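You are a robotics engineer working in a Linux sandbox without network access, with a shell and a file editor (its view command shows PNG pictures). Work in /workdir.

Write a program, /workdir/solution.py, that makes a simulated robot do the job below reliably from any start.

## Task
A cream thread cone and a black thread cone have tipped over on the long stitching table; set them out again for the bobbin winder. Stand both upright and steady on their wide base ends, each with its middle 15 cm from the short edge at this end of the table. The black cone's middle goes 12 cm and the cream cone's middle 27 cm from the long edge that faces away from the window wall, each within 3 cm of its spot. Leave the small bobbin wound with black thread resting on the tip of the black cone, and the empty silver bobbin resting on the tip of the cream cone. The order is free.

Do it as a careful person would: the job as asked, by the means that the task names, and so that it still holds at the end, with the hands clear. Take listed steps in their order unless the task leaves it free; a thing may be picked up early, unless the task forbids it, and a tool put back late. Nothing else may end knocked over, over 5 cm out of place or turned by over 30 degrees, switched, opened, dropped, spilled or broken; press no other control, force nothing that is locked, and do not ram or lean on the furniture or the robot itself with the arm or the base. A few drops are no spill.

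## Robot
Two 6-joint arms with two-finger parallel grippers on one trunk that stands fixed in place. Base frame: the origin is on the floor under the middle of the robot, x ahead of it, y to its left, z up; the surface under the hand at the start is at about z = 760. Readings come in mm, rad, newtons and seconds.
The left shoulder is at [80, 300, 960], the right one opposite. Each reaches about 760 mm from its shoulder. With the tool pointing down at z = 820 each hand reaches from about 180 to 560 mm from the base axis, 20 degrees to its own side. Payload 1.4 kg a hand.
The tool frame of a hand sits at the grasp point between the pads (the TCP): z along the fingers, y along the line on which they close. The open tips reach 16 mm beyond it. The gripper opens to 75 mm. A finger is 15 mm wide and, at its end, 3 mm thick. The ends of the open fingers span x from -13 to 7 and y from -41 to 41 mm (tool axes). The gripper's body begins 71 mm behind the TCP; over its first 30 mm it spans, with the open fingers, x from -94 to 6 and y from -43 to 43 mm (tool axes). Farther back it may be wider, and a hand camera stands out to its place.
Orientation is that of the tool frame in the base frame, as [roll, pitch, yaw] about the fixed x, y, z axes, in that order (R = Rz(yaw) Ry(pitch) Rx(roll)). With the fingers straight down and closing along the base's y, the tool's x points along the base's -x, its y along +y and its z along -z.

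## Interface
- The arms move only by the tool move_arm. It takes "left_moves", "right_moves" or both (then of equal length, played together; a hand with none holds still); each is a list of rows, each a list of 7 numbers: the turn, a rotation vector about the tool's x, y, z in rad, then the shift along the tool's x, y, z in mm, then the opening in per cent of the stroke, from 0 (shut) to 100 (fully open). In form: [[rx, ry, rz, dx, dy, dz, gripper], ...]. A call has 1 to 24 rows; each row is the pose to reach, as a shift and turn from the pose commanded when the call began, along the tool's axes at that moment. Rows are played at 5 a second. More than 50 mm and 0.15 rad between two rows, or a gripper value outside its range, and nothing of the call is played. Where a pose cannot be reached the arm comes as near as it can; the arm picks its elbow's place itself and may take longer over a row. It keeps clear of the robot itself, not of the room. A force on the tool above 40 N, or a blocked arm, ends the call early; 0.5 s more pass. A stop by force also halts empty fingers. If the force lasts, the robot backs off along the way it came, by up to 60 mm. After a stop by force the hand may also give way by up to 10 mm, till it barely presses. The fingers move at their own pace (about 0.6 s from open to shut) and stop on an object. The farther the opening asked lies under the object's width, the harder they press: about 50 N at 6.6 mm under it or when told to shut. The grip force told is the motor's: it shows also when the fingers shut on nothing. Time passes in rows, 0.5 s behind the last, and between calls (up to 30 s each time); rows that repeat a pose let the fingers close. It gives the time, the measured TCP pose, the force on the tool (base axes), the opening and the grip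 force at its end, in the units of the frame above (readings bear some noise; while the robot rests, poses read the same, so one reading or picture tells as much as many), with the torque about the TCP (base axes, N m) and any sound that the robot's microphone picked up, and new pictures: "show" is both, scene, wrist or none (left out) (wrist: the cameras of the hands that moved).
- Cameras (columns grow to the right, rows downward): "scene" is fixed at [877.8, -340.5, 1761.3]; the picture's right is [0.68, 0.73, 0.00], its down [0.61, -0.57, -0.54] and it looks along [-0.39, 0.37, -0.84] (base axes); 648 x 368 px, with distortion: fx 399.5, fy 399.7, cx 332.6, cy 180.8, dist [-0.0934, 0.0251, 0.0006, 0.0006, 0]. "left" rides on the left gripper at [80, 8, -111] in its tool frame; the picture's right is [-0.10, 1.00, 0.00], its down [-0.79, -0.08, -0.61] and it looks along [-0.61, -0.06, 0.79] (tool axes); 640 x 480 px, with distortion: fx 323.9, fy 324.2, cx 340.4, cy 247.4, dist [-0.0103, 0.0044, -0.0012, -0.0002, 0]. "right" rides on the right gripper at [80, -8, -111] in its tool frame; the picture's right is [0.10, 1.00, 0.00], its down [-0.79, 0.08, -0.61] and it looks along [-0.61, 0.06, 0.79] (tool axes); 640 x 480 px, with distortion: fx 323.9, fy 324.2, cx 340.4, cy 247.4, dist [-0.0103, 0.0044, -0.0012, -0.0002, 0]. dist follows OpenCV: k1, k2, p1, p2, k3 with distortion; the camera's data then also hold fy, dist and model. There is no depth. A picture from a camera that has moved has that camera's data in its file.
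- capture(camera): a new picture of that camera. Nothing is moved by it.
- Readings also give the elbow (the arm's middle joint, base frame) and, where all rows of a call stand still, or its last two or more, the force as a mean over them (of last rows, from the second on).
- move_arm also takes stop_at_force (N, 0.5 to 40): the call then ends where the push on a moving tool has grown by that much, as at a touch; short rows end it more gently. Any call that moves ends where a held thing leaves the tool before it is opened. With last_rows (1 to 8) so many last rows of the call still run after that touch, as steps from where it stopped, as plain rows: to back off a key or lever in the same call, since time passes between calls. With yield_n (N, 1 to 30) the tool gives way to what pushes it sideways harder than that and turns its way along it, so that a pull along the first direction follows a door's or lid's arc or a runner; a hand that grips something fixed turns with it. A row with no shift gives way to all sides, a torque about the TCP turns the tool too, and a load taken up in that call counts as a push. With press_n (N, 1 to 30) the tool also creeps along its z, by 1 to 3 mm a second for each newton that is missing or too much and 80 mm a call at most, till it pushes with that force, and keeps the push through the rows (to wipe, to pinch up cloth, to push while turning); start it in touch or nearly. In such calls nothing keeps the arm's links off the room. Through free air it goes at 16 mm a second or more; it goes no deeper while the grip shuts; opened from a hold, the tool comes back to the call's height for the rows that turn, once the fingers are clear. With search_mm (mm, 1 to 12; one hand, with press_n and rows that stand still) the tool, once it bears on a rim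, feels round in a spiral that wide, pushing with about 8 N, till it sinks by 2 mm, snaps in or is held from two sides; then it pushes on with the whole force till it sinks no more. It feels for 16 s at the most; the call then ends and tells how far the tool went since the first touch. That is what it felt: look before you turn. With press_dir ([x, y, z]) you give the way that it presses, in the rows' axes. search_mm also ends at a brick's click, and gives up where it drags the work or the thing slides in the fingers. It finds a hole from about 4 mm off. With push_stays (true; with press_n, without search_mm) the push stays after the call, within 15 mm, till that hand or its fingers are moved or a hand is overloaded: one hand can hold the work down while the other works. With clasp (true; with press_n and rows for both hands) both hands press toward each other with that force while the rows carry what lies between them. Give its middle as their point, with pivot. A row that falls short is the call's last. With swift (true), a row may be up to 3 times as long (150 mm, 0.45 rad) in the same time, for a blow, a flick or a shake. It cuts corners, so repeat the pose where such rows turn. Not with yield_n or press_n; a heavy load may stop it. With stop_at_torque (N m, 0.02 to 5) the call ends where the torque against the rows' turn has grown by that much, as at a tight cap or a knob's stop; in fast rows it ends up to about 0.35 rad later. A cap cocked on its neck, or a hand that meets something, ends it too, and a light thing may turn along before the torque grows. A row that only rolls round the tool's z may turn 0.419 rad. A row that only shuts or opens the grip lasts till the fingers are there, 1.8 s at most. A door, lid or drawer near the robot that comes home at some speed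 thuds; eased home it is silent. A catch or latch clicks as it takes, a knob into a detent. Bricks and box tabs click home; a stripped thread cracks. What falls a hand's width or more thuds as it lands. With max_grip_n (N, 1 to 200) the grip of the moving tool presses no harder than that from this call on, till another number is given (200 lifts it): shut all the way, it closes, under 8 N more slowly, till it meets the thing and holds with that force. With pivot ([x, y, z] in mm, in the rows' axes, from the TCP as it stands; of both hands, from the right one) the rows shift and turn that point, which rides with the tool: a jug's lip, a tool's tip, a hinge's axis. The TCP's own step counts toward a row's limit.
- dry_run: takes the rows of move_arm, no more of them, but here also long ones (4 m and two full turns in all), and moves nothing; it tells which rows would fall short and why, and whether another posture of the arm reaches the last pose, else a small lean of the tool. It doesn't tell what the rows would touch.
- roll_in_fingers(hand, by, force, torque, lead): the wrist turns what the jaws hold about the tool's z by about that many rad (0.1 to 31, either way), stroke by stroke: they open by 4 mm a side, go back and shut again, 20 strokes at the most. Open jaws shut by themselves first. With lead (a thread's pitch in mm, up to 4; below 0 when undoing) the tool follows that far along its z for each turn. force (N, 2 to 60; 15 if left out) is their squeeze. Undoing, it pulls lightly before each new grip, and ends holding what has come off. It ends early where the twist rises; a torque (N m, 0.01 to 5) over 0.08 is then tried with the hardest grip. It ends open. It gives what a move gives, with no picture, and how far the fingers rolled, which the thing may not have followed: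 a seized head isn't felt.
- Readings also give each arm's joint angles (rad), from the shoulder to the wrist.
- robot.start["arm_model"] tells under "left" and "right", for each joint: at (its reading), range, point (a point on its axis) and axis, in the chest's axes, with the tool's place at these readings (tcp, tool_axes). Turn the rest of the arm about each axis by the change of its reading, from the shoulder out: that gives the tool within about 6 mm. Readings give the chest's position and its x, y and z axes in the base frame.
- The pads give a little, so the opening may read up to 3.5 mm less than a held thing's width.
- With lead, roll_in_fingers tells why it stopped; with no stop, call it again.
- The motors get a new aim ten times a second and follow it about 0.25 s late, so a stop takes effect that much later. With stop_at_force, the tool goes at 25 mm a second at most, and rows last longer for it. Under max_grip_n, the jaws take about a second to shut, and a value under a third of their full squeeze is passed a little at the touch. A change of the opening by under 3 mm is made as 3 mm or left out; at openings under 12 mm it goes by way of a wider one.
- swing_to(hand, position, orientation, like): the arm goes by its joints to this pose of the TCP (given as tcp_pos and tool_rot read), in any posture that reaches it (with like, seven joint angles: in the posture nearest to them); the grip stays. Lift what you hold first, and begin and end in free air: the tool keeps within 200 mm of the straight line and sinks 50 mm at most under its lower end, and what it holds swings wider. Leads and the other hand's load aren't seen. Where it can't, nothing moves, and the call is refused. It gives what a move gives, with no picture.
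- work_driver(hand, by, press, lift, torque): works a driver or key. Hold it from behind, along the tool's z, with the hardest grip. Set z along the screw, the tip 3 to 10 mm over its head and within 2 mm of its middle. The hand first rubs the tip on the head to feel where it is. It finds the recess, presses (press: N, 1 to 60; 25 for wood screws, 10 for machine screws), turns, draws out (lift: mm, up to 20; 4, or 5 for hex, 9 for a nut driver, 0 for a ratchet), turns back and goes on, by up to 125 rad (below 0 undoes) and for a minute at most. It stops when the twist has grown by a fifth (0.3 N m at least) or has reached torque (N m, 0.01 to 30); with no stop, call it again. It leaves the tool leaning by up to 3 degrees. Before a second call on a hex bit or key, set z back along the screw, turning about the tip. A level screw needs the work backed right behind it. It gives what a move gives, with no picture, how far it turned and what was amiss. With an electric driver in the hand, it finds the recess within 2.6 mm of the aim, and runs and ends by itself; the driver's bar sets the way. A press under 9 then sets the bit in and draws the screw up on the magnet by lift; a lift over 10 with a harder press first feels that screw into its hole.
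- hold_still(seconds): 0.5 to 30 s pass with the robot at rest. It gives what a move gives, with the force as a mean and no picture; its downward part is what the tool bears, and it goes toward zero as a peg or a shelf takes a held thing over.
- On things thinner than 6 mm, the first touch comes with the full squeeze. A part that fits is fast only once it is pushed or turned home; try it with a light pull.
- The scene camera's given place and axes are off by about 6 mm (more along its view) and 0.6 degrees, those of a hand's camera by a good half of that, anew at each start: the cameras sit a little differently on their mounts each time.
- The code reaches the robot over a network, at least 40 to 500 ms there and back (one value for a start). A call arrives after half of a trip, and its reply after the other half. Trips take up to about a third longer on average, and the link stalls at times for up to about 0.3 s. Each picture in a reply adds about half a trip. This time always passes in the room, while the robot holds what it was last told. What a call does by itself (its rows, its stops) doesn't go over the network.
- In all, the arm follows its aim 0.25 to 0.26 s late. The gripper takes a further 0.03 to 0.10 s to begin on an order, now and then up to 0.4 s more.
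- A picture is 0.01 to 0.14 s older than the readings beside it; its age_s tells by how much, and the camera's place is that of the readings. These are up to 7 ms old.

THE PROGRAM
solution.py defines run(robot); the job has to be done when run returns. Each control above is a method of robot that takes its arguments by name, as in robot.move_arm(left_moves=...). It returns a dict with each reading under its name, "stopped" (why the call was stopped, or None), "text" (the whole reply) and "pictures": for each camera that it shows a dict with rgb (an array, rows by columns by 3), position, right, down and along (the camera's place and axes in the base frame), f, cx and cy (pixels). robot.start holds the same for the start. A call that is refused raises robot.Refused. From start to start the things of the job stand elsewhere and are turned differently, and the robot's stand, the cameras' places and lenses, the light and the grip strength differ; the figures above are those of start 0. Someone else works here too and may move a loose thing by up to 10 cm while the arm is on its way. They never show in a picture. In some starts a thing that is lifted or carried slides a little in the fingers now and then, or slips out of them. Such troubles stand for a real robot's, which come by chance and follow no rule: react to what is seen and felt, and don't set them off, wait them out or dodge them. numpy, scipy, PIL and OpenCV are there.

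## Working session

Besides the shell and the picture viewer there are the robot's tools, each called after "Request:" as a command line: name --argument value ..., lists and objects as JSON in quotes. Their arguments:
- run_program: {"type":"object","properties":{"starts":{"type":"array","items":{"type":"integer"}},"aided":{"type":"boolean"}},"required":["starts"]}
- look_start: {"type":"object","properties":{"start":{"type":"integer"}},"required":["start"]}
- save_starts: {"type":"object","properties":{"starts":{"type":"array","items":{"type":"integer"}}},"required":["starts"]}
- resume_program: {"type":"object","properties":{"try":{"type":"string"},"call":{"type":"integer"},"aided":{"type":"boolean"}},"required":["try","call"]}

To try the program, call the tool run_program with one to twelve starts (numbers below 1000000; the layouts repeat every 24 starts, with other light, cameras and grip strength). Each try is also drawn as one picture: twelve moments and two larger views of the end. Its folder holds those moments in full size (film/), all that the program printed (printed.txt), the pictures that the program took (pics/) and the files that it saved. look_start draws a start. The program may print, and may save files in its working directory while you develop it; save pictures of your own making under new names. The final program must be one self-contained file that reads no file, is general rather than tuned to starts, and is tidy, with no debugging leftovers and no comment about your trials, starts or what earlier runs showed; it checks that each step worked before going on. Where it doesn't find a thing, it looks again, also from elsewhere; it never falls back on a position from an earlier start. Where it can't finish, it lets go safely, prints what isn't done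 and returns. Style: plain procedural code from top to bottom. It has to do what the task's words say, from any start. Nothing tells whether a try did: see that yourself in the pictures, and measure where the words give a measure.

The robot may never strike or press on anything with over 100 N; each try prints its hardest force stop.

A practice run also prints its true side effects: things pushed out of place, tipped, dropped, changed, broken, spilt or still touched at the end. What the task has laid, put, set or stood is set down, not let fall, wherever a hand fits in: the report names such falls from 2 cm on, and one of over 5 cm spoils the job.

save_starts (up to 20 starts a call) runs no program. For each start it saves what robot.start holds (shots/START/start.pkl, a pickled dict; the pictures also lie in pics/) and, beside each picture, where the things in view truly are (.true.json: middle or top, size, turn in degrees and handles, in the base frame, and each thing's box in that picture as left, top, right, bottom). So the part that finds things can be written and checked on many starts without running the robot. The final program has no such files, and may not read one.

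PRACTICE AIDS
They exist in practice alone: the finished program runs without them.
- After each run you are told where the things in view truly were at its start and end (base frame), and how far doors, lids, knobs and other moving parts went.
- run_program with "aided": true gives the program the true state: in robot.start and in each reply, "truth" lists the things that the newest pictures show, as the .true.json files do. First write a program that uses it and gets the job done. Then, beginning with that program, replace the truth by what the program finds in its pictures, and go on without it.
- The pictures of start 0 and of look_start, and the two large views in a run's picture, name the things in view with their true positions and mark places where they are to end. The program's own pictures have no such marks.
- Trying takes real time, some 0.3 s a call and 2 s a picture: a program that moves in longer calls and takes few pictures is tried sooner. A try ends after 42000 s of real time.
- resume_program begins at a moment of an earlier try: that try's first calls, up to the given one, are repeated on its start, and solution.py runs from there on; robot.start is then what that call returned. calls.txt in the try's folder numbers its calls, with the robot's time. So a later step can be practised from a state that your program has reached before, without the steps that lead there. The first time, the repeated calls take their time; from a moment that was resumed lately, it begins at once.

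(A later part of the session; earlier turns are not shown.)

```bash
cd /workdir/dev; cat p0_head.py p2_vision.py
```

```text
"""Stand two tipped thread cones on their spots and rest a bobbin on the tip of each.

Lengths are in mm and angles in rad, in the robot's base frame unless said otherwise.
"""
from itertools import islice, product
from types import SimpleNamespace

import cv2
import numpy as np
from scipy import ndimage
from scipy.spatial.distance import cdist
from scipy.spatial.transform import Rotation

UP = np.array([0.0, 0.0, 1.0])
TABLE_Z = 760.0
TABLE_WIDTH = 600.0
BEVEL = 5.0  # of the table's edges
TOP_INSET = 3.0  # to the scene camera, the light part of the top ends this far inside the edges

# Places on the table: distance from the short edge, distance from the long edge away from the window.
SPOTS = {"black": (150.0, 120.0), "cream": (150.0, 270.0)}
RAIL_POST = (100.0, 557.0)
RAIL_HEIGHT = 450.0
CONE_OF = {"wound": "black", "empty": "cream"}
TITLES = {"black": "black cone", "cream": "cream cone", "wound": "wound bobbin", "empty": "empty bobbin"}

# Outlines of the round things: (height above the middle, radius), from the foot to the top.
CONE = np.array([(-62.5, 32.7), (-57.5, 32.2), (45.5, 22.2), (51.5, 10.8), (62.5, 10.8)])
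SOME_BOBBIN = np.array([(-5.75, 12.1), (5.75, 12.1)])
BOBBINS = {
    "wound": np.array([(-5.5, 11.5), (-4.5, 11.5), (-4.5, 10.3), (4.5, 10.3), (4.5, 11.5), (5.5, 11.5)]),
    "empty": np.array([(-6.0, 12.9), (-4.8, 12.9), (-4.8, 4.0), (4.8, 4.0), (4.8, 12.9), (6.0, 12.9)]),
}
LYING_TILT = np.radians(96.0)
LYING_HEIGHT = 27.0
BOBBIN_IN_TOOL = np.array([1.0, 0.0, 11.0])
BETWEEN_BOBBINS = 23.9  # held, the wound bobbin reads narrower than this and the empty one wider

# The least share of an outline that has to lie on a picture's edges: for a find, where a thing is expected,
# for a bobbin on a tip, and for a held cone in the scene camera's picture.
FIRST_MATCH = 0.44
CONE_MATCH = 0.36
BOBBIN_MATCH = 0.28
TIP_MATCH = 0.47
HELD_MATCH = 0.3
SIDE_LOOSENESS = np.array([15.0, 15.0, 10.0, 0.08, 0.08, 0.2])
TABLE_LOOSENESS = np.array([25.0, 25.0, 12.0, 0.1, 0.1, 0.1])
MOST_SHIFT = 60.0  # a hand's readings and the table's noted place do not disagree by more
MOST_SCATTER = 45.0  # nor do two sightings of a thing that has not been moved

LOOKING_SIDES = (0.2, 0.8, -0.5)  # headings; the window's glare is least in the first
GLARE_HEADING = -0.55  # turned further to the window, a camera sees a bobbin's top as white as the table
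WIDE_LOOKS = (110.0, 280.0, 420.0)  # distances from the short edge
OVERVIEWS = {"black": (175.0, 200.0, 130.0, 270.0), "cream": (270.0, 225.0, 320.0)}  # distances from the long edge
OVER_CONES = 150.0  # at this height over the table, a hand passes over cones and their bobbins wherever they stand
ROOM_ASIDE = {"aside": 125.0, "anywhere": 70.0}  # how far from all else a thing is put down for these errands
AMPLE_ROOM = 5.0
MOST_ATTEMPTS = 8

SIDE = {"left": 1.0, "right": -1.0}
OTHER_HAND = {"left": "right", "right": "left"}
STROKE = 75.0
CAMERA_IN_TOOL = np.array([80.0, 0.0, -111.0])
JOINT_LOW = np.array([-1.6, -0.9, 0.42, -1.48, -1.3, -1.98])
JOINT_HIGH = np.array([1.6, 2.0, 2.85, 1.48, 1.3, 1.98])
LOOSE_ELBOW = 0.8  # stretched beyond this, the arm sways
ELBOW_BERTH = 34.0  # the elbow is wider than the links; the rail gets this much more room from them
SEEMING_TILT = 0.14  # a level thing may seem tilted by so much, since the hand is not turned quite as it reads
MOST_LAG = 24.0  # a free arm comes to rest nearer to its aim than this
JOINT_FRICTION = np.array([0.004, 0.011, 0.009, 0.005, 0.007, 0.005])

# A round thing has a shape, a centre and an axis; one that was fitted to a picture also has a score and a merit.
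Thing = SimpleNamespace


class Setback(Exception):
    """A step did not work; the robot has to look again before it goes on."""


# ---------------------------------------------------------------- pictures

FINGER_CORNERS = np.array([(7, 0, 16), (7, 3, 16), (-9, 0, 16), (-17, 0, 0), (7, 0, -71), (7, 30, -52), (7, 30, -71),
                           (-94, 0, -66), (-94, 30, -66)])
BODY_CORNERS = np.array([(x, y, z) for x in (7, -94) for y in (-48, 48) for z in (-62, -101)])
FINGER_END = np.array([(6, 0.5, 16), (6, 3.2, 16), (6, 7.6, -10), (-4.2, 0.5, 16), (-20.3, 0, 0)])
EDGE_NORMALS = np.float32([(np.cos(angle), np.sin(angle)) for angle in np.arange(12) * np.pi / 12])


def project(view, points):
    """Pixel columns and rows of points; those behind the camera land far outside the picture."""
    seen = (points - view.position) @ view.axes.T
    depth = np.maximum(seen[..., 2], 1e-3)
    x, y = np.clip(seen[..., 0] / depth, -3, 3), np.clip(seen[..., 1] / depth, -3, 3)
    k1, k2, p1, p2, k3 = view.dist
    r2 = np.minimum(x * x + y * y, 2.0)
    radial = 1 + r2 * (k1 + r2 * (k2 + r2 * k3))
    bent = np.stack([x * radial + 2 * p1 * x * y + p2 * (r2 + 2 * x * x),
                     y * radial + 2 * p2 * x * y + p1 * (r2 + 2 * y * y)], -1)
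    return view.middle + view.focal * bent


def pixels_per_mm(view, points):
    return view.focal[0] / np.maximum((points - view.position) @ view.axes[2], 1.0)


def in_picture(view, pixels, border=2):
    return np.all((pixels >= border) & (pixels < np.array(view.rgb.shape[1::-1]) - 1 - border), axis=-1)


def sample(image, pixels):
    """Values of an image between its pixels."""
    if image.ndim == 3:
        return np.stack([sample(image[..., k], pixels) for k in range(image.shape[2])], -1)
    return ndimage.map_coordinates(image, [pixels[..., 1], pixels[..., 0]], output=float, order=1, mode="nearest")


def cover(view, bodies):
    """Mark the parts of a picture that these balls hide."""
    for ball in bodies:
        sight = ball[:3] - view.position
        if sight @ view.axes[2] > ball[3]:
            across = unit(np.cross(sight, view.axes[1]))
            angles = np.linspace(0, 2 * np.pi, 16, endpoint=False)[:, None]
            rim = ball[:3] + ball[3] * (np.cos(angles) * across + np.sin(angles) * np.cross(unit(sight), across))
            cv2.fillConvexPoly(view.hidden, np.round(project(view, rim)).astype(np.int32), 1)


def sharp_edges(rgb):
    """The gradient at sharp edges, in units of the picture's grain; soft shadows are left out."""
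    def gradient(sigma):
        smooth = cv2.GaussianBlur(rgb.astype(np.float32), (0, 0), sigma)
        return np.stack([cv2.Scharr(smooth, -1, 1, 0), cv2.Scharr(smooth, -1, 0, 1)], -1) / 32.0

    def brightness_and_tint(g):
        return np.stack([g.mean(2), (g[:, :, 1] - g[:, :, 2]) / 2, (g[:, :, 1] - g[:, :, 0]) / 2], 2)

    fine, coarse = brightness_and_tint(gradient(0.8)), brightness_and_tint(gradient(2.6))
    size = np.linalg.norm(fine, axis=-1) + 1e-6
    sharp = np.clip(size - np.sum(fine * coarse, -1) / size, 0, size)
    bright = rgb.mean(2) > 0.6 * np.percentile(rgb, 90)
    grain = 0.6 + 1.5 * np.median(size[bright], axis=0)
    edges = fine * (sharp / size / grain)[..., None]
    best = np.argmax(sharp / grain, axis=2)[..., None, None]
    return np.take_along_axis(edges, best, 2)[:, :, 0]


def glare_in(rgb):
    """Where a picture is burnt out, so that it shows no edges."""
    grey = cv2.GaussianBlur(rgb.mean(2), (0, 0), 1.0)
    return cv2.erode((grey > 0.975 * np.percentile(grey, 99.5)).astype(np.uint8), np.ones((3, 3), np.uint8))


def make_view(picture):
    rgb = np.asarray(picture["rgb"])
    return SimpleNamespace(
        rgb=rgb, edges=sharp_edges(rgb), glare=glare_in(rgb), hidden=np.zeros(rgb.shape[:2], np.uint8), hand=None,
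        position=np.array(picture["position"], float), dist=picture.get("dist", np.zeros(5)),
        axes=np.array([picture["right"], picture["down"], picture["along"]], float),
        focal=np.array([picture["f"], picture.get("fy", picture["f"])]),
        middle=np.array([picture["cx"], picture["cy"]]))


def mount_error(view, place, axes, opening):
    """How far a hand's camera sits from its given place, as the fingertips in its picture tell; else None."""
    grey = view.rgb.mean(2).astype(np.float32)
    slopes, misses = [], []
    for side in (1, -1):
        corners = place + ((FINGER_END + [0, opening / 2, 0]) * [1, side, 1]) @ axes.T
        pixels = project(view, corners)
        left, top = np.round(pixels[0]).astype(int) - [16, 8]
        wedge = np.full((256, 256), 255, np.uint8)
        cv2.fillConvexPoly(wedge, cv2.convexHull(((pixels - [left, top] + 0.5) * 8).astype(np.int32)), 0)
        wedge = cv2.resize(wedge.astype(np.float32), (32, 32), interpolation=cv2.INTER_AREA)
        likeness = cv2.matchTemplate(grey[top - 30:top + 62, left - 30:left + 62],
                                     cv2.GaussianBlur(wedge, (0, 0), 0.7), cv2.TM_CCOEFF_NORMED)
        _, best, _, where = cv2.minMaxLoc(cv2.resize(likeness, None, fx=5, fy=5, interpolation=cv2.INTER_CUBIC))
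        if best < 0.9:
            return None
        slopes.append((project(view, corners[0] - axes.T) - pixels[0]).T)
        misses.append((np.array(where) - 2) / 5 - 30)
    error, residue = np.linalg.lstsq(np.vstack(slopes), np.hstack(misses), rcond=None)[:2]
    return error if residue[0] < 5.0 else None


def steady_picture(job, camera):
    """A picture that is like the one before it; a hand may sway for a while without its readings showing it."""
    before = None
    for count in range(8):
        picture = job.robot.capture(camera=camera)["pictures"][camera]
        small = cv2.resize(np.asarray(picture["rgb"], np.float32).mean(2), (160, 120), interpolation=cv2.INTER_AREA)
        if camera == "scene" or count and np.percentile(np.abs(small / small.mean() - before), 99) < 0.25:
            break
        if count:
            job.reply = job.robot.hold_still(seconds=0.5)
        before = small / small.mean()
    return picture


def look(job, camera):
    """A new picture, in which what the robot and the rail hide is marked."""
    view = make_view(steady_picture(job, camera))
    if camera == "scene":
        cover(view, job.rail - [0, 0, 0, 8])
    for hand in SIDE:
        place, axes = read_pose(job, hand)
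        opening = job.reply[hand + "_opening"]
        if hand == camera:
            error = mount_error(view, place, axes, opening) if job.load[hand] is None else None
            job.mount_errors[hand] += [] if error is None else [error]
            view.position = view.position + axes @ np.median(job.mount_errors[hand] or [np.zeros(3)], axis=0)
            view.hand = place
            finger = FINGER_CORNERS + [0, opening / 2, 0]
            for corners in (finger, finger * [1, -1, 1], BODY_CORNERS):
                pixels = np.round(project(view, place + corners @ axes.T)).astype(np.int32)
                cv2.fillConvexPoly(view.hidden, cv2.convexHull(pixels), 1)
        else:
            cover(view, arm_balls(hand, joints_for(hand, place, axes), opening))
    view.hidden = cv2.dilate(view.hidden, np.ones((5, 5), np.uint8))
    return view


# ---------------------------------------------------------------- fitting round things to the edges in a picture

def outline(view, thing):
    """Points on the visible rims and sides of a round thing, and the direction of the edge at each."""
    heights, radii = thing.shape.T
    spacing = radii.max() / 6.5
    sight = view.position - thing.centre
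    towards = unit(sight - (sight @ thing.axis) * thing.axis)
    frame = np.array([towards, np.cross(thing.axis, towards), thing.axis])
    eye = frame @ sight
    face_out, face_up = np.r_[0, np.diff(heights), 0], np.r_[-1, -np.diff(radii), 1]
    points, tangents = [], []
    for k, (height, radius) in enumerate(thing.shape):
        angles = np.linspace(0, 2 * np.pi, int(2 * np.pi * np.sqrt(radius * radii.max()) / spacing), endpoint=False)
        facing = [face_out[j] * (eye[0] * np.cos(angles) - radius) + face_up[j] * (eye[2] - height) > 0
                  for j in (k, k + 1)]
        convex = face_out[k] * face_up[k + 1] > face_up[k] * face_out[k + 1]
        angles = angles[facing[0] | facing[1] if convex else facing[0] & facing[1]]
        points.append(np.column_stack([radius * np.cos(angles), radius * np.sin(angles), 0 * angles + height]))
        tangents.append(np.column_stack([-np.sin(angles), np.cos(angles), 0 * angles]))
        if face_out[k + 1] > 2 * spacing:
            graze = (radius - face_up[k + 1] * (eye[2] - height) / face_out[k + 1]) / max(eye[0], 1e-6)
            for side in (-1, 1) if abs(graze) < 1 else ():
                ends = np.column_stack([np.outer(radii[k:k + 2], [graze, side * np.sqrt(1 - graze ** 2)]),
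                                        heights[k:k + 2]])
                line = np.linspace(*ends, int(1.5 * face_out[k + 1] / spacing) + 2)[1:-1]
                points.append(line)
                tangents.append(np.tile(unit(ends[1] - ends[0]), (len(line), 1)))
    points, tangents = np.vstack(points), np.vstack(tangents)
    cuts = np.linspace(heights[0], heights[-1], 20)[1:-1]
    cut_heights, cut_radii = np.r_[heights, cuts], np.r_[radii, np.interp(cuts, heights, radii)]
    rays = eye - points
    share = (cut_heights - points[:, 2:]) / (rays[:, 2:] + 1e-9)
    off_axis = np.hypot(points[:, :1] + share * rays[:, :1], points[:, 1:2] + share * rays[:, 1:2])
    free = ~np.any((share > 1e-6) & (share < 1) & (off_axis < cut_radii - 0.15), axis=1)
    return thing.centre + points[free] @ frame, tangents[free] @ frame


def outline_in_picture(view, thing):
    """The points of an outline, their pixels, the normals there and the share of the outline's length at each."""
    points, tangents = outline(view, thing)
    pixels = project(view, points)
    along = project(view, points + 0.2 * tangents) - pixels
    lengths = np.linalg.norm(along, axis=1) / pixels_per_mm(view, points)
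    return points, pixels, unit(along)[:, ::-1] * [1, -1], lengths / (lengths.sum() + 1e-9)


def edge_match(edges, normals):
    """From 0 to 1: how clearly there is an edge across these normals."""
    power = edges[..., 0] ** 2 + edges[..., 1] ** 2 + 1e-6
    aligned = (edges[..., 0] * normals[..., 0] + edges[..., 1] * normals[..., 1]) ** 2 / power
    return power / (1 + power) * (aligned ** 2) ** 2


def refine(view, start, guess, loose):
    """Shift and tilt a thing till its outline lies on the picture's edges, and score the match.

    loose tells how far it may be from the guess: shifts along and turns about x, y and z.
    """
    change = np.r_[start.centre - guess.centre, np.cross(guess.axis, start.axis)]
    thing = start
    first_reach = np.clip(0.13 * guess.shape[:, 1].max() * pixels_per_mm(view, guess.centre), 2.0, 8.0)
    for reach in np.geomspace(first_reach, 1.3, 7):
        points, pixels, normals, shares = outline_in_picture(view, thing)
        shown = in_picture(view, pixels) & (sample(view.hidden, pixels) == 0)
        if shown.sum() < 12:
            return Thing(shape=guess.shape, centre=guess.centre, axis=guess.axis, score=0.0, merit=-1.0)
        points, pixels, normals, shares = points[shown], pixels[shown], normals[shown], shares[shown]
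        offsets = np.arange(-np.ceil(2 * reach), np.ceil(2 * reach) + 1)
        edges = sample(view.edges, pixels[:, None] + offsets[:, None] * normals[:, None])
        across = np.abs(np.sum(edges * normals[:, None], -1))
        before, peak, after = across[:, :-2], across[:, 1:-1], across[:, 2:]
        places = offsets[1:-1] + 0.5 * (after - before) / np.maximum(2 * peak - before - after, 1e-6)
        match = edge_match(edges, normals[:, None])[:, 1:-1] * (peak >= before) * (peak > after)
        match *= np.exp(-0.5 * (places / reach) ** 2)
        best = np.arange(len(points)), match.argmax(1)
        miss, weight = np.where(match[best] > 0, places[best], 0.0), match[best]
        moves = np.array([np.broadcast_to(e, points.shape) for e in np.eye(3)]
                         + [np.cross(e, points - thing.centre) for e in np.eye(3)])
        slopes = 1e3 * np.sum((project(view, points + 1e-3 * moves) - pixels) * normals, -1).T
        stiffness = 3.0 / np.square(loose)
        change = change + np.linalg.solve(slopes.T @ (weight[:, None] * slopes) + np.diag(stiffness),
                                          slopes.T @ (weight * miss) - stiffness * change)
        thing = Thing(shape=guess.shape, centre=guess.centre + change[:3],
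                      axis=Rotation.from_rotvec(change[3:]).apply(guess.axis))
    telling = shares * (1.0 - 0.7 * sample(view.glare, pixels) * (1.0 - weight))
    facing = np.square(normals @ EDGE_NORMALS.T) * telling[:, None]
    on_average, at_worst = weight @ telling / telling.sum(), np.min(weight @ facing / (facing.sum(0) + 1e-6))
    thing.score = (on_average + at_worst) / 2 * min(shares.sum() / 0.75, 1.0)
    thing.merit = thing.score - 0.01 * np.sum(np.square(change / loose))
    return thing


def fit(view, guess, loose):
    """Refine from the guess, then again from jolted copies of the best fit, which escape a false hold."""
    best = refine(view, guess, guess, loose)
    size = guess.shape[:, 1].max()
    for count, jolt in enumerate(np.random.default_rng(0).normal(size=(12, 7))):
        if count >= 2 and best.score < 0.18:
            break
        sight = unit(best.centre - view.position)
        centre = best.centre + 0.07 * size * jolt[:3] + sight * jolt[3] * min(loose[2], 12.0)
        axis = Rotation.from_rotvec(jolt[4:] * np.minimum(loose[3:], 0.05)).apply(unit(best.axis + 0.3 * guess.axis))
        again = refine(view, Thing(shape=guess.shape, centre=centre, axis=axis), guess, loose)
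        best = max(best, again, key=lambda thing: thing.merit)
    return best


def edge_maps(view, reach):
    """For each direction, how near each pixel is to such an edge; the picture gets a blank frame."""
    disc = cv2.getStructuringElement(cv2.MORPH_ELLIPSE, (2 * reach + 1, 2 * reach + 1))
    maps = [edge_match(view.edges, normal) * (view.hidden == 0) for normal in EDGE_NORMALS]
    maps = np.array([cv2.GaussianBlur(cv2.dilate(m, disc), (0, 0), 0.6 * reach) for m in maps])
    return np.pad(maps - 0.8 * maps.mean(0), ((0, 0), (1, 1), (1, 1)))


def search(view, shape, centres, axes, step, count, loose=None):
    """The best fits of a shape among all these centres (step mm apart) and axes, the best first."""
    plain = (np.linalg.norm(view.edges, axis=-1) < 1.5) | (view.hidden > 0)
    to_edge = sample(cv2.distanceTransform(plain.astype(np.uint8), cv2.DIST_L2, 3), project(view, centres))
    centres = centres[in_picture(view, project(view, centres), -30)
                      & ((centres - view.position) @ view.axes[2] > 70.0)
                      & (to_edge < 1.2 * shape[:, 1].max() * pixels_per_mm(view, centres))]
    if len(centres) == 0:
        return []
    cell = max(40.0, 0.17 * np.linalg.norm(centres - view.position, axis=1).min())
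    _, cell_of = np.unique(np.floor(centres / cell), axis=0, return_inverse=True)
    maps, scores, best_axes = {}, np.full(len(centres), -1.0), np.zeros((len(centres), 3))
    for index in range(cell_of.max() + 1):
        members = np.flatnonzero(cell_of.ravel() == index)
        middle = centres[members].mean(0)
        reach = int(np.clip(round(0.55 * step * pixels_per_mm(view, middle)), 1, 5))
        if reach not in maps:
            maps[reach] = edge_maps(view, reach)
        shifts = project(view, centres[members]) - project(view, middle)
        for axis in axes:
            _, pixels, normals, shares = outline_in_picture(view, Thing(shape=shape, centre=middle, axis=axis))
            bins = np.abs(normals @ EDGE_NORMALS.T).argmax(1)
            columns = np.clip(pixels[:, 0] + shifts[:, :1] + 1.5, 0, view.rgb.shape[1] + 1).astype(int)
            rows = np.clip(pixels[:, 1] + shifts[:, 1:] + 1.5, 0, view.rgb.shape[0] + 1).astype(int)
            score = maps[reach][bins, rows, columns] @ shares
            better = score > scores[members]
            scores[members[better]], best_axes[members[better]] = score[better], axis
    found = []
    while len(found) < count and scores.max() > 0.05:
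        best = scores.argmax()
        guess = Thing(shape=shape, centre=centres[best], axis=best_axes[best])
        found.append(fit(view, guess, looseness(view, guess.centre) if loose is None else loose))
        scores[np.linalg.norm(centres - centres[best], axis=1) < 0.6 * shape[:, 1].max()] = -1.0
    return sorted(found, key=lambda thing: -thing.merit)


def looseness(view, centre):
    """How far a thing that rests at a known height may seem shifted and turned; a hand's camera is less sure."""
    if view.hand is None:
        return np.array([15.0, 15.0, 1.5, 0.015, 0.015, 0.2])
    return np.array([15.0, 15.0, 4.0 + 0.03 * np.linalg.norm(centre - view.hand), 0.05, 0.05, 0.2])


def grid_round(centre, radius, step, plane=np.eye(3)[:2]):
    line = np.arange(-(radius // step), radius // step + 1) * step
    shifts = np.array(list(product(line, line)))
    return centre + shifts[np.linalg.norm(shifts, axis=1) <= radius] @ plane


def onto_plane(view, point, origin, normal):
    """The place on this plane that a picture shows at the same pixel as this point."""
    ray = point - view.position
    return view.position + ray * ((origin - view.position) @ normal) / (ray @ normal)


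def lying_axis(heading):
    """The axis of a lying cone whose base lies towards the heading, as seen from its tip."""
    return turn("z", heading) @ turn("y", -LYING_TILT) @ UP
```

```bash
cd /workdir/dev; cat p1_motion.py
```

```text
# ---------------------------------------------------------------- geometry of the arms

def unit(v):
    return v / np.maximum(np.linalg.norm(v, axis=-1, keepdims=True), 1e-9)


def level_distance(a, b):
    return np.linalg.norm((a - b)[..., :2], axis=-1)


def turn(axis, angle):
    """The rotation about the x, y or z axis."""
    i, j = {"x": (1, 2), "y": (2, 0), "z": (0, 1)}[axis]
    matrix = np.eye(3)
    matrix[i, i] = matrix[j, j] = np.cos(angle)
    matrix[j, i] = np.sin(angle)
    matrix[i, j] = -matrix[j, i]
    return matrix


def tool_axes(heading, lean):
    """Fingers down, their tips leaning towards the heading; the jaws close along a level line."""
    return turn("z", heading) @ turn("y", np.pi - lean)


def heading_of(axes):
    return np.arctan2(-axes[0, 1], axes[1, 1])


def lean_of(axes):
    return np.arccos(np.clip(-axes[2, 2], -1.0, 1.0))


def arm_foot(hand):
    return np.array([60.0, 300.0 * SIDE[hand], 960.0])


def bearing(hand, place):
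    return np.arctan2(place[1] - arm_foot(hand)[1], place[0] - arm_foot(hand)[0])


def arm_points(hand, q):
    """Shoulder, elbow, end of the forearm, wrist motor and TCP, and the tool's axes, at these joint angles."""
    swing = turn("z", q[0])
    pitch = swing @ turn("y", q[1] + q[2] + q[3])
    axes = pitch @ turn("x", q[4]) @ turn("z", q[5])
    shoulder = arm_foot(hand) + swing @ [20.0, 0.0, 0.0]
    elbow = shoulder + swing @ turn("y", q[1]) @ [0.0, 0.0, 264.0]
    forearm = elbow + swing @ turn("y", q[1] + q[2]) @ [-60.0, 0.0, 245.0]
    wrist = forearm + pitch @ [0.0, 0.0, 74.0]
    return shoulder, elbow, forearm, wrist + pitch @ [-55.0, 0.0, 0.0], wrist + axes @ [44.0, 0.0, 166.3], axes


def pose_at(hand, q):
    return arm_points(hand, q)[-2:]


def joints_for(hand, place, axes):
    """Joint angles for a pose of the tool; a pose that is too far gives the stretched arm."""
    wrist = place - axes @ [44.0, 0.0, 166.3] - arm_foot(hand)
    swing = np.arctan2(wrist[1], wrist[0])
    rest = turn("z", -swing) @ axes
    pitch = np.arctan2(rest[0, 2], rest[2, 2]) % (2 * np.pi)
    out = np.hypot(wrist[0], wrist[1]) - 20.0 - 74.0 * np.sin(pitch)
    up = wrist[2] - 74.0 * np.cos(pitch)
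    upper, fore = 264.0, np.hypot(60.0, 245.0)
    bend = np.arccos(np.clip((out ** 2 + up ** 2 - upper ** 2 - fore ** 2) / (2 * upper * fore), -1, 1))
    shoulder = np.arctan2(out, up) - np.arctan2(fore * np.sin(bend), upper + fore * np.cos(bend))
    elbow = bend + np.arctan2(60.0, 245.0)
    return np.array([swing, shoulder, elbow, pitch - shoulder - elbow,
                     -np.arcsin(np.clip(rest[1, 2], -1, 1)), np.arctan2(rest[1, 0], rest[1, 1])])


def in_range(q, spare=0.0):
    return bool(np.all(q >= JOINT_LOW + spare) and np.all(q <= JOINT_HIGH - spare))


def drawn_in(hand, place, axes, elbow):
    """This place, or one a little nearer to the arm's foot where the elbow would be stretched beyond this angle."""
    inward = unit((arm_foot(hand) - place + axes @ [44.0, 0.0, 166.3]) * [1, 1, 0])
    for shift in np.arange(15.0):
        if joints_for(hand, place + shift * inward, axes)[2] >= elbow:
            break
    return place + shift * inward


# ---------------------------------------------------------------- clearance; every body is a set of balls (x, y, z, r)

FINGER_BALLS = np.array([(4, 1.5, 13, 3), (-6, 1.5, 13, 3), (1, 3, -4, 6), (-14, 3, -4, 6), (-4, 8, -27, 11),
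                         (-28, 8, -29, 11), (-9, 14, -54, 16), (-44, 14, -58, 16), (-78, 14, -64, 16)])
HAND_BALLS = np.array([(-20, 22, -86, 27), (-20, -22, -86, 27), (-68, 22, -86, 27), (-68, -22, -86, 27),
                       (-44, 0, -125, 34), (-44, 0, -166, 36), (10, 0, -111, 12), (45, 0, -111, 14),
                       (84, 0, -114, 23)])
CROSSBAR_BALLS = np.array([(122, y, 830, 55) for y in range(-420, 421, 35)])


def balls(centres, radius):
    centres = np.atleast_2d(centres)
    return np.column_stack([centres, np.broadcast_to(radius, len(centres))])


def thing_balls(thing):
    if thing.shape is CONE:
        return balls(thing.centre + np.outer([-50, -25, 5, 32, 53], thing.axis), [34, 30, 27, 24, 13])
    return balls(thing.centre - 6.0 * thing.axis, 14.0)


def hand_balls(place, axes, opening):
    finger = FINGER_BALLS + [0, opening / 2, 0, 0]
    parts = np.vstack([finger, finger * [1, -1, 1, 1], HAND_BALLS])
    return balls(place + parts[:, :3] @ axes.T, parts[:, 3])


def arm_balls(hand, q, opening):
    shoulder, elbow, forearm, motor, place, axes = arm_points(hand, q)
    links = np.vstack([np.linspace(shoulder, elbow, 6), np.linspace(elbow, forearm, 8)[1:], motor])
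    return np.vstack([hand_balls(place, axes, opening), balls(links, 42.0)])


def gap(some, others):
    if len(others) == 0:
        return np.inf
    return (cdist(some[:, :3], others[:, :3]) - some[:, 3:] - others[:, 3]).min()


def placed(thing, place, axes):
    """A thing given in the tool's frame, as it lies in the base frame."""
    return Thing(shape=thing.shape, centre=place + axes @ thing.centre, axis=axes @ thing.axis)


def in_tool(thing, place, axes):
    return placed(thing, -axes.T @ place, axes.T)


def lowest(thing):
    slope = np.hypot(thing.axis[0], thing.axis[1])
    return thing.centre[2] + np.min(thing.shape[:, 0] * thing.axis[2] - thing.shape[:, 1] * slope)


def on_table(job, along, across, height=0.0):
    return job.corner + np.stack(np.broadcast_arrays(along, across, height), -1) @ job.table_axes


def table_margin(job, places):
    """How far inside the table's edges these places lie."""
    along, across, _ = np.moveaxis((places - job.corner) @ job.table_axes.T, -1, 0)
    return np.minimum(along, np.minimum(across, TABLE_WIDTH - across))


def spot(job, name):
    """Where the middle of this cone is to stand, as the hands read it."""
    return on_table(job, *SPOTS[name], CONE[-1, 0]) + job.spot_shift


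def stands(thing):
    return thing.axis[2] > 0.9


def seat_on(cone):
    """Where the middle of a bobbin is when it rests on this cone's tip."""
    return cone.centre + (CONE[-1, 0] + 5.8) * cone.axis


def is_crowned(job, name):
    """Whether this is a cone that bears its bobbin, which then has no note of its own."""
    return name in map(CONE_OF.get, job.done)


def obstacles(job, hand, but=()):
    """All that this arm has to keep off: the trunk, the other arm at its rest, the clutter and the job's things."""
    other = OTHER_HAND[hand]
    things = {name: thing for name, thing in job.things.items() if name not in but}
    return np.vstack([CROSSBAR_BALLS, arm_balls(other, joints_for(other, *rest_pose(job, other)), STROKE),
                      *job.clutter.values(), *map(thing_balls, things.values()),
                      *(balls(seat_on(things[name]), 14.0) for name in things if is_crowned(job, name))])


def clearance(job, hand, q, opening, around, load=None):
    """The least distance of the arm and its load from the table, the rail, its own upper arm and the balls around."""
    body = arm_balls(hand, q, opening)
    fingers = 2 * len(FINGER_BALLS)
    gripper, links = np.split(body, [fingers + len(HAND_BALLS)])
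    if load is not None:
        gripper = np.vstack([gripper, thing_balls(placed(load, *pose_at(hand, q)))])
    return min(np.min(body[fingers:, 2] - body[fingers:, 3]) - TABLE_Z, gap(np.vstack([gripper, links]), around),
               gap(gripper, job.rail), 1.8 * (gap(links, job.rail) - ELBOW_BERTH), gap(gripper, links[:6]) - 15.0)


def room_at(job, hand, places, axes, opening, around, load=None):
    """The least clearance with the tool at these places; -inf where the arm does not reach."""
    postures = [joints_for(hand, place, axes) for place in places]
    if not all(in_range(q, 0.04) for q in postures):
        return -np.inf
    return min(clearance(job, hand, q, opening, around, load) for q in postures)


def free_sight(job, place, axes, target):
    """By how much the line from a hand's camera to this point passes the cones, other than one at the point."""
    line = balls(np.linspace(place + axes @ CAMERA_IN_TOOL, target, 20), 0.0)
    return min((gap(line, thing_balls(thing)) for thing in job.things.values()
                if thing.shape is CONE and level_distance(thing.centre, target) > 25.0), default=np.inf)


def effort(job, hand, place, axes):
    """A cost for going to a pose from the present one, and for stretching the arm."""
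    q = joints_for(hand, place, axes)
    return 0.3 * np.abs(q - joints_for(hand, *job.aim[hand])).max() + 5.0 * max(LOOSE_ELBOW - q[2], 0.0)


# ---------------------------------------------------------------- moving

def read_pose(job, hand):
    return (np.array(job.reply[hand + "_tcp_pos"]),
            Rotation.from_euler("xyz", job.reply[hand + "_tool_rot"]).as_matrix())


def take_new_aim(job, hand):
    """After a call that ended early the commanded pose is unknown: command the present one afresh."""
    place, axes = read_pose(job, hand)
    job.aim[hand] = (place, axes)
    try:
        job.reply = job.robot.swing_to(hand=hand, position=place.tolist(), orientation=job.reply[hand + "_tool_rot"],
                                       like=job.reply[hand + "_joint angles"])
    except job.robot.Refused:
        job.reply = job.robot.hold_still(seconds=0.5)


def eased(rows):
    """These rows and three more, so that the soft arm starts and stops gently."""
    count = len(rows) + 3
    speeds = np.minimum(np.minimum(np.arange(count), np.arange(count)[::-1]) + 1, 4)
    at = np.cumsum(speeds) / speeds.sum() * len(rows)
    return np.column_stack([np.interp(at, np.arange(len(rows) + 1), np.r_[0.0, column]) for column in rows.T])


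def follow(job, hand, poses, pace=30.0, **options):
    """Move the tool through these poses, by at most pace mm a row."""
    steps = [job.aim[hand]]
    for place, axes in poses:
        start, start_axes = steps[-1]
        spin = Rotation.from_matrix(start_axes.T @ axes).as_rotvec()
        count = int(max(np.linalg.norm(place - start) / pace, np.linalg.norm(spin) / 0.13)) + 1
        steps += [(start + (place - start) * share, start_axes @ Rotation.from_rotvec(spin * share).as_matrix())
                  for share in np.arange(1, count + 1) / count]
    for numbers in np.array_split(np.arange(1, len(steps)), (len(steps) + 19) // 21):
        (start, start_axes), part = job.aim[hand], [steps[number] for number in numbers]
        rows = np.array([np.r_[Rotation.from_matrix(start_axes.T @ axes).as_rotvec(), start_axes.T @ (place - start)]
                         for place, axes in part])
        rows = [[*row, 100.0 * job.opening[hand] / STROKE] for row in (eased(rows) if len(rows) > 2 else rows).tolist()]
        job.reply = job.robot.move_arm(**{hand + "_moves": rows}, **options)
        job.aim[hand] = part[-1]
        if job.reply["stopped"] or "out of reach" in job.reply["text"]:
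            reason = job.reply["stopped"] or "out of reach"
            take_new_aim(job, hand)
            raise Setback(f"the {hand} arm stopped: {reason}")
        if "leant on" in job.reply["text"]:
            job.rail = job.rail + [0, 0, 0, 2.0]
            raise Setback(f"the {hand} arm touches something")


def check_lag(job, hand):
    """The soft arm hardly feels a thing in its way, but it stays far behind its aim; that it sags is usual."""
    lag = read_pose(job, hand)[0] - job.aim[hand][0]
    if np.hypot(np.linalg.norm(lag[:2]), max(lag[2], 0.0)) > MOST_LAG:
        raise Setback(f"something is in the way of the {hand} arm")


def against_friction(hand, q_from, q_to, lead=JOINT_FRICTION):
    """The command that brings the sticky joints from one posture right up to another."""
    return pose_at(hand, q_to + lead * np.clip((q_to - q_from) / 0.003, -1, 1))


def glide(job, hand, place, axes, pace=12.0, within=None):
    """A straight move; with `within` it is corrected till the reading is that near."""
    place = drawn_in(hand, place, axes, JOINT_LOW[2] + 0.05)
    goal = joints_for(hand, place, axes)
    if not in_range(goal, -0.035):
        raise Setback(f"the {hand} arm does not reach")
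    q = joints_for(hand, *read_pose(job, hand))
    follow(job, hand, [against_friction(hand, q, goal)], pace)
    for _ in range(0 if within is None else 4):
        check_lag(job, hand)
        if np.linalg.norm(read_pose(job, hand)[0] - place) < within:
            break
        q = joints_for(hand, *read_pose(job, hand))
        strain = (joints_for(hand, *job.aim[hand]) - q) * np.sign(goal - q)
        lead = np.clip(strain, 0.4 * JOINT_FRICTION, 2.0 * JOINT_FRICTION)
        follow(job, hand, [against_friction(hand, q, goal, lead)], pace)


def height_over_table(job, hand, q, opening):
    place, axes = pose_at(hand, q)
    body = hand_balls(place, axes, opening)
    low = np.min(body[:, 2] - body[:, 3])
    if job.load[hand] is not None:
        low = min(low, lowest(placed(job.load[hand], place, axes)))
    return low - TABLE_Z


def route(job, hand, place, axes, opening):
    """Postures up to this pose that keep clear; else None.

    A load is kept low, so that it would not fall far; an empty hand passes over standing cones, which may get moved.
    """
    def room(q):
        return clearance(job, hand, q, opening, around, job.load[hand])

    def at_height(q, height):
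        for _ in range(3):
            radius = np.linalg.norm((pose_at(hand, q)[0] - arm_foot(hand))[:2])
            q = q - np.array([0, 1, 0, 0, 0, 0]) * (height - height_over_table(job, hand, q, opening)) / radius
        return q

    def between(a, b):
        length = np.linalg.norm(pose_at(hand, a)[0] - pose_at(hand, b)[0])
        return list(np.linspace(a, b, int(max(length / 24.0, np.abs(a - b).max() / 0.11)) + 2)[1:])

    start = np.clip(joints_for(hand, *job.aim[hand]), JOINT_LOW - 0.04, JOINT_HIGH + 0.04)
    goal, around = joints_for(hand, place, axes), obstacles(job, hand)
    wanted = min(22.0, room(start) - 2.0, room(goal) - 2.0)
    ends = [height_over_table(job, hand, q, opening) for q in (start, goal)]
    folded = np.clip((start + goal) / 2 + [0, -0.4, 0.4, 0, 0, 0], JOINT_LOW, JOINT_HIGH)
    rolled_first, rolled_last = np.r_[start[:5], goal[5]], np.r_[goal[:5], start[5]]
    inward, tried = np.array([-0.5 * SIDE[hand], 0, 0, 0, 0, 0]), []
    levels = [0.0, 45.0, 85.0, 120.0, OVER_CONES, 200.0]
    if job.done and job.held is None and level_distance(job.aim[hand][0], place) > 60.0:
        levels.sort(key=lambda level: abs(level - OVER_CONES))
    for via in ((start + goal) / 2, folded, rolled_first, rolled_last, goal + inward, start + inward):
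        line = [start] + between(start, via) + between(via, goal)
        for level in levels:
            heights = np.maximum(np.linspace(*ends, len(line)), level)
            middle = [at_height(q, height) for q, height in zip(line, heights)]
            path = between(start, middle[0])[:-1] + middle + between(middle[-1], goal)
            least = min(room(q) if in_range(q, -0.05) else -np.inf for q in path)
            if least >= wanted:
                return path
            tried.append((least, path))
    least, path = max(tried, key=lambda entry: entry[0])
    return path if least > min(wanted, 6.0) - 2.0 else None


def go_along(job, hand, path):
    last = against_friction(hand, path[max(len(path) - 4, 0)], path[-1])
    follow(job, hand, [pose_at(hand, q) for q in path[:-1]] + [last], pace=40.0)
    check_lag(job, hand)


def set_fingers(job, hand, opening, **options):
    job.opening[hand] = opening
    follow(job, hand, [job.aim[hand]] * 2, **options)


def relax(job, hand):
    """Command the pose that the tool has, so that it neither presses nor springs when it lets go."""
    follow(job, hand, [read_pose(job, hand)])


def touch_down(job, hand, place, axes):
    """Lower the tool to a pose and on in small steps, till the soft arm stays behind because it touches."""
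    height = np.inf
    for depth in (3.0, 9.0, 15.0, 21.0, 27.0):
        glide(job, hand, place - depth * UP, axes, pace=7.0)
        before, height = height, read_pose(job, hand)[0][2]
        if height > max(before - 2.0, place[2] - depth + 5.0):
            return
    raise Setback("nothing was there to bear on")


def rise(job, hand, height):
    """Go up, as far towards this height as the arm reaches without touching the rail."""
    place, axes = read_pose(job, hand)
    start = joints_for(hand, place, axes)
    least = min(clearance(job, hand, start, STROKE, []), 0.0) - 15.0
    for step in np.arange(height, 0.0, -5.0):
        above = drawn_in(hand, place + step * UP, axes, min(start[2], LOOSE_ELBOW))
        q = joints_for(hand, above, axes)
        if in_range(q, -0.03) and clearance(job, hand, q, STROKE, []) > least:
            return glide(job, hand, above, axes)


def rise_over_cones(job, hand):
    q = joints_for(hand, *read_pose(job, hand))
    rise(job, hand, OVER_CONES - height_over_table(job, hand, q, job.opening[hand]))


def rest_pose(job, hand):
    """Drawn back out of the scene camera's view of the table."""
    return job.rest[hand], tool_axes(bearing(hand, job.rest[hand]), 0.0)


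def park(job, hand, shift=np.zeros(3)):
    place, axes = rest_pose(job, hand)
    if np.linalg.norm(job.aim[hand][0] - place - shift) > 20.0:
        path = route(job, hand, place + shift, axes, job.opening[hand])
        if path is None:
            raise Setback(f"there is no clear way back for the {hand} arm")
        go_along(job, hand, path)


def park_both(job):
    for hand in SIDE:
        park(job, hand)


def make_way(job, hand):
    """One arm works at a time."""
    park(job, OTHER_HAND[hand])
```

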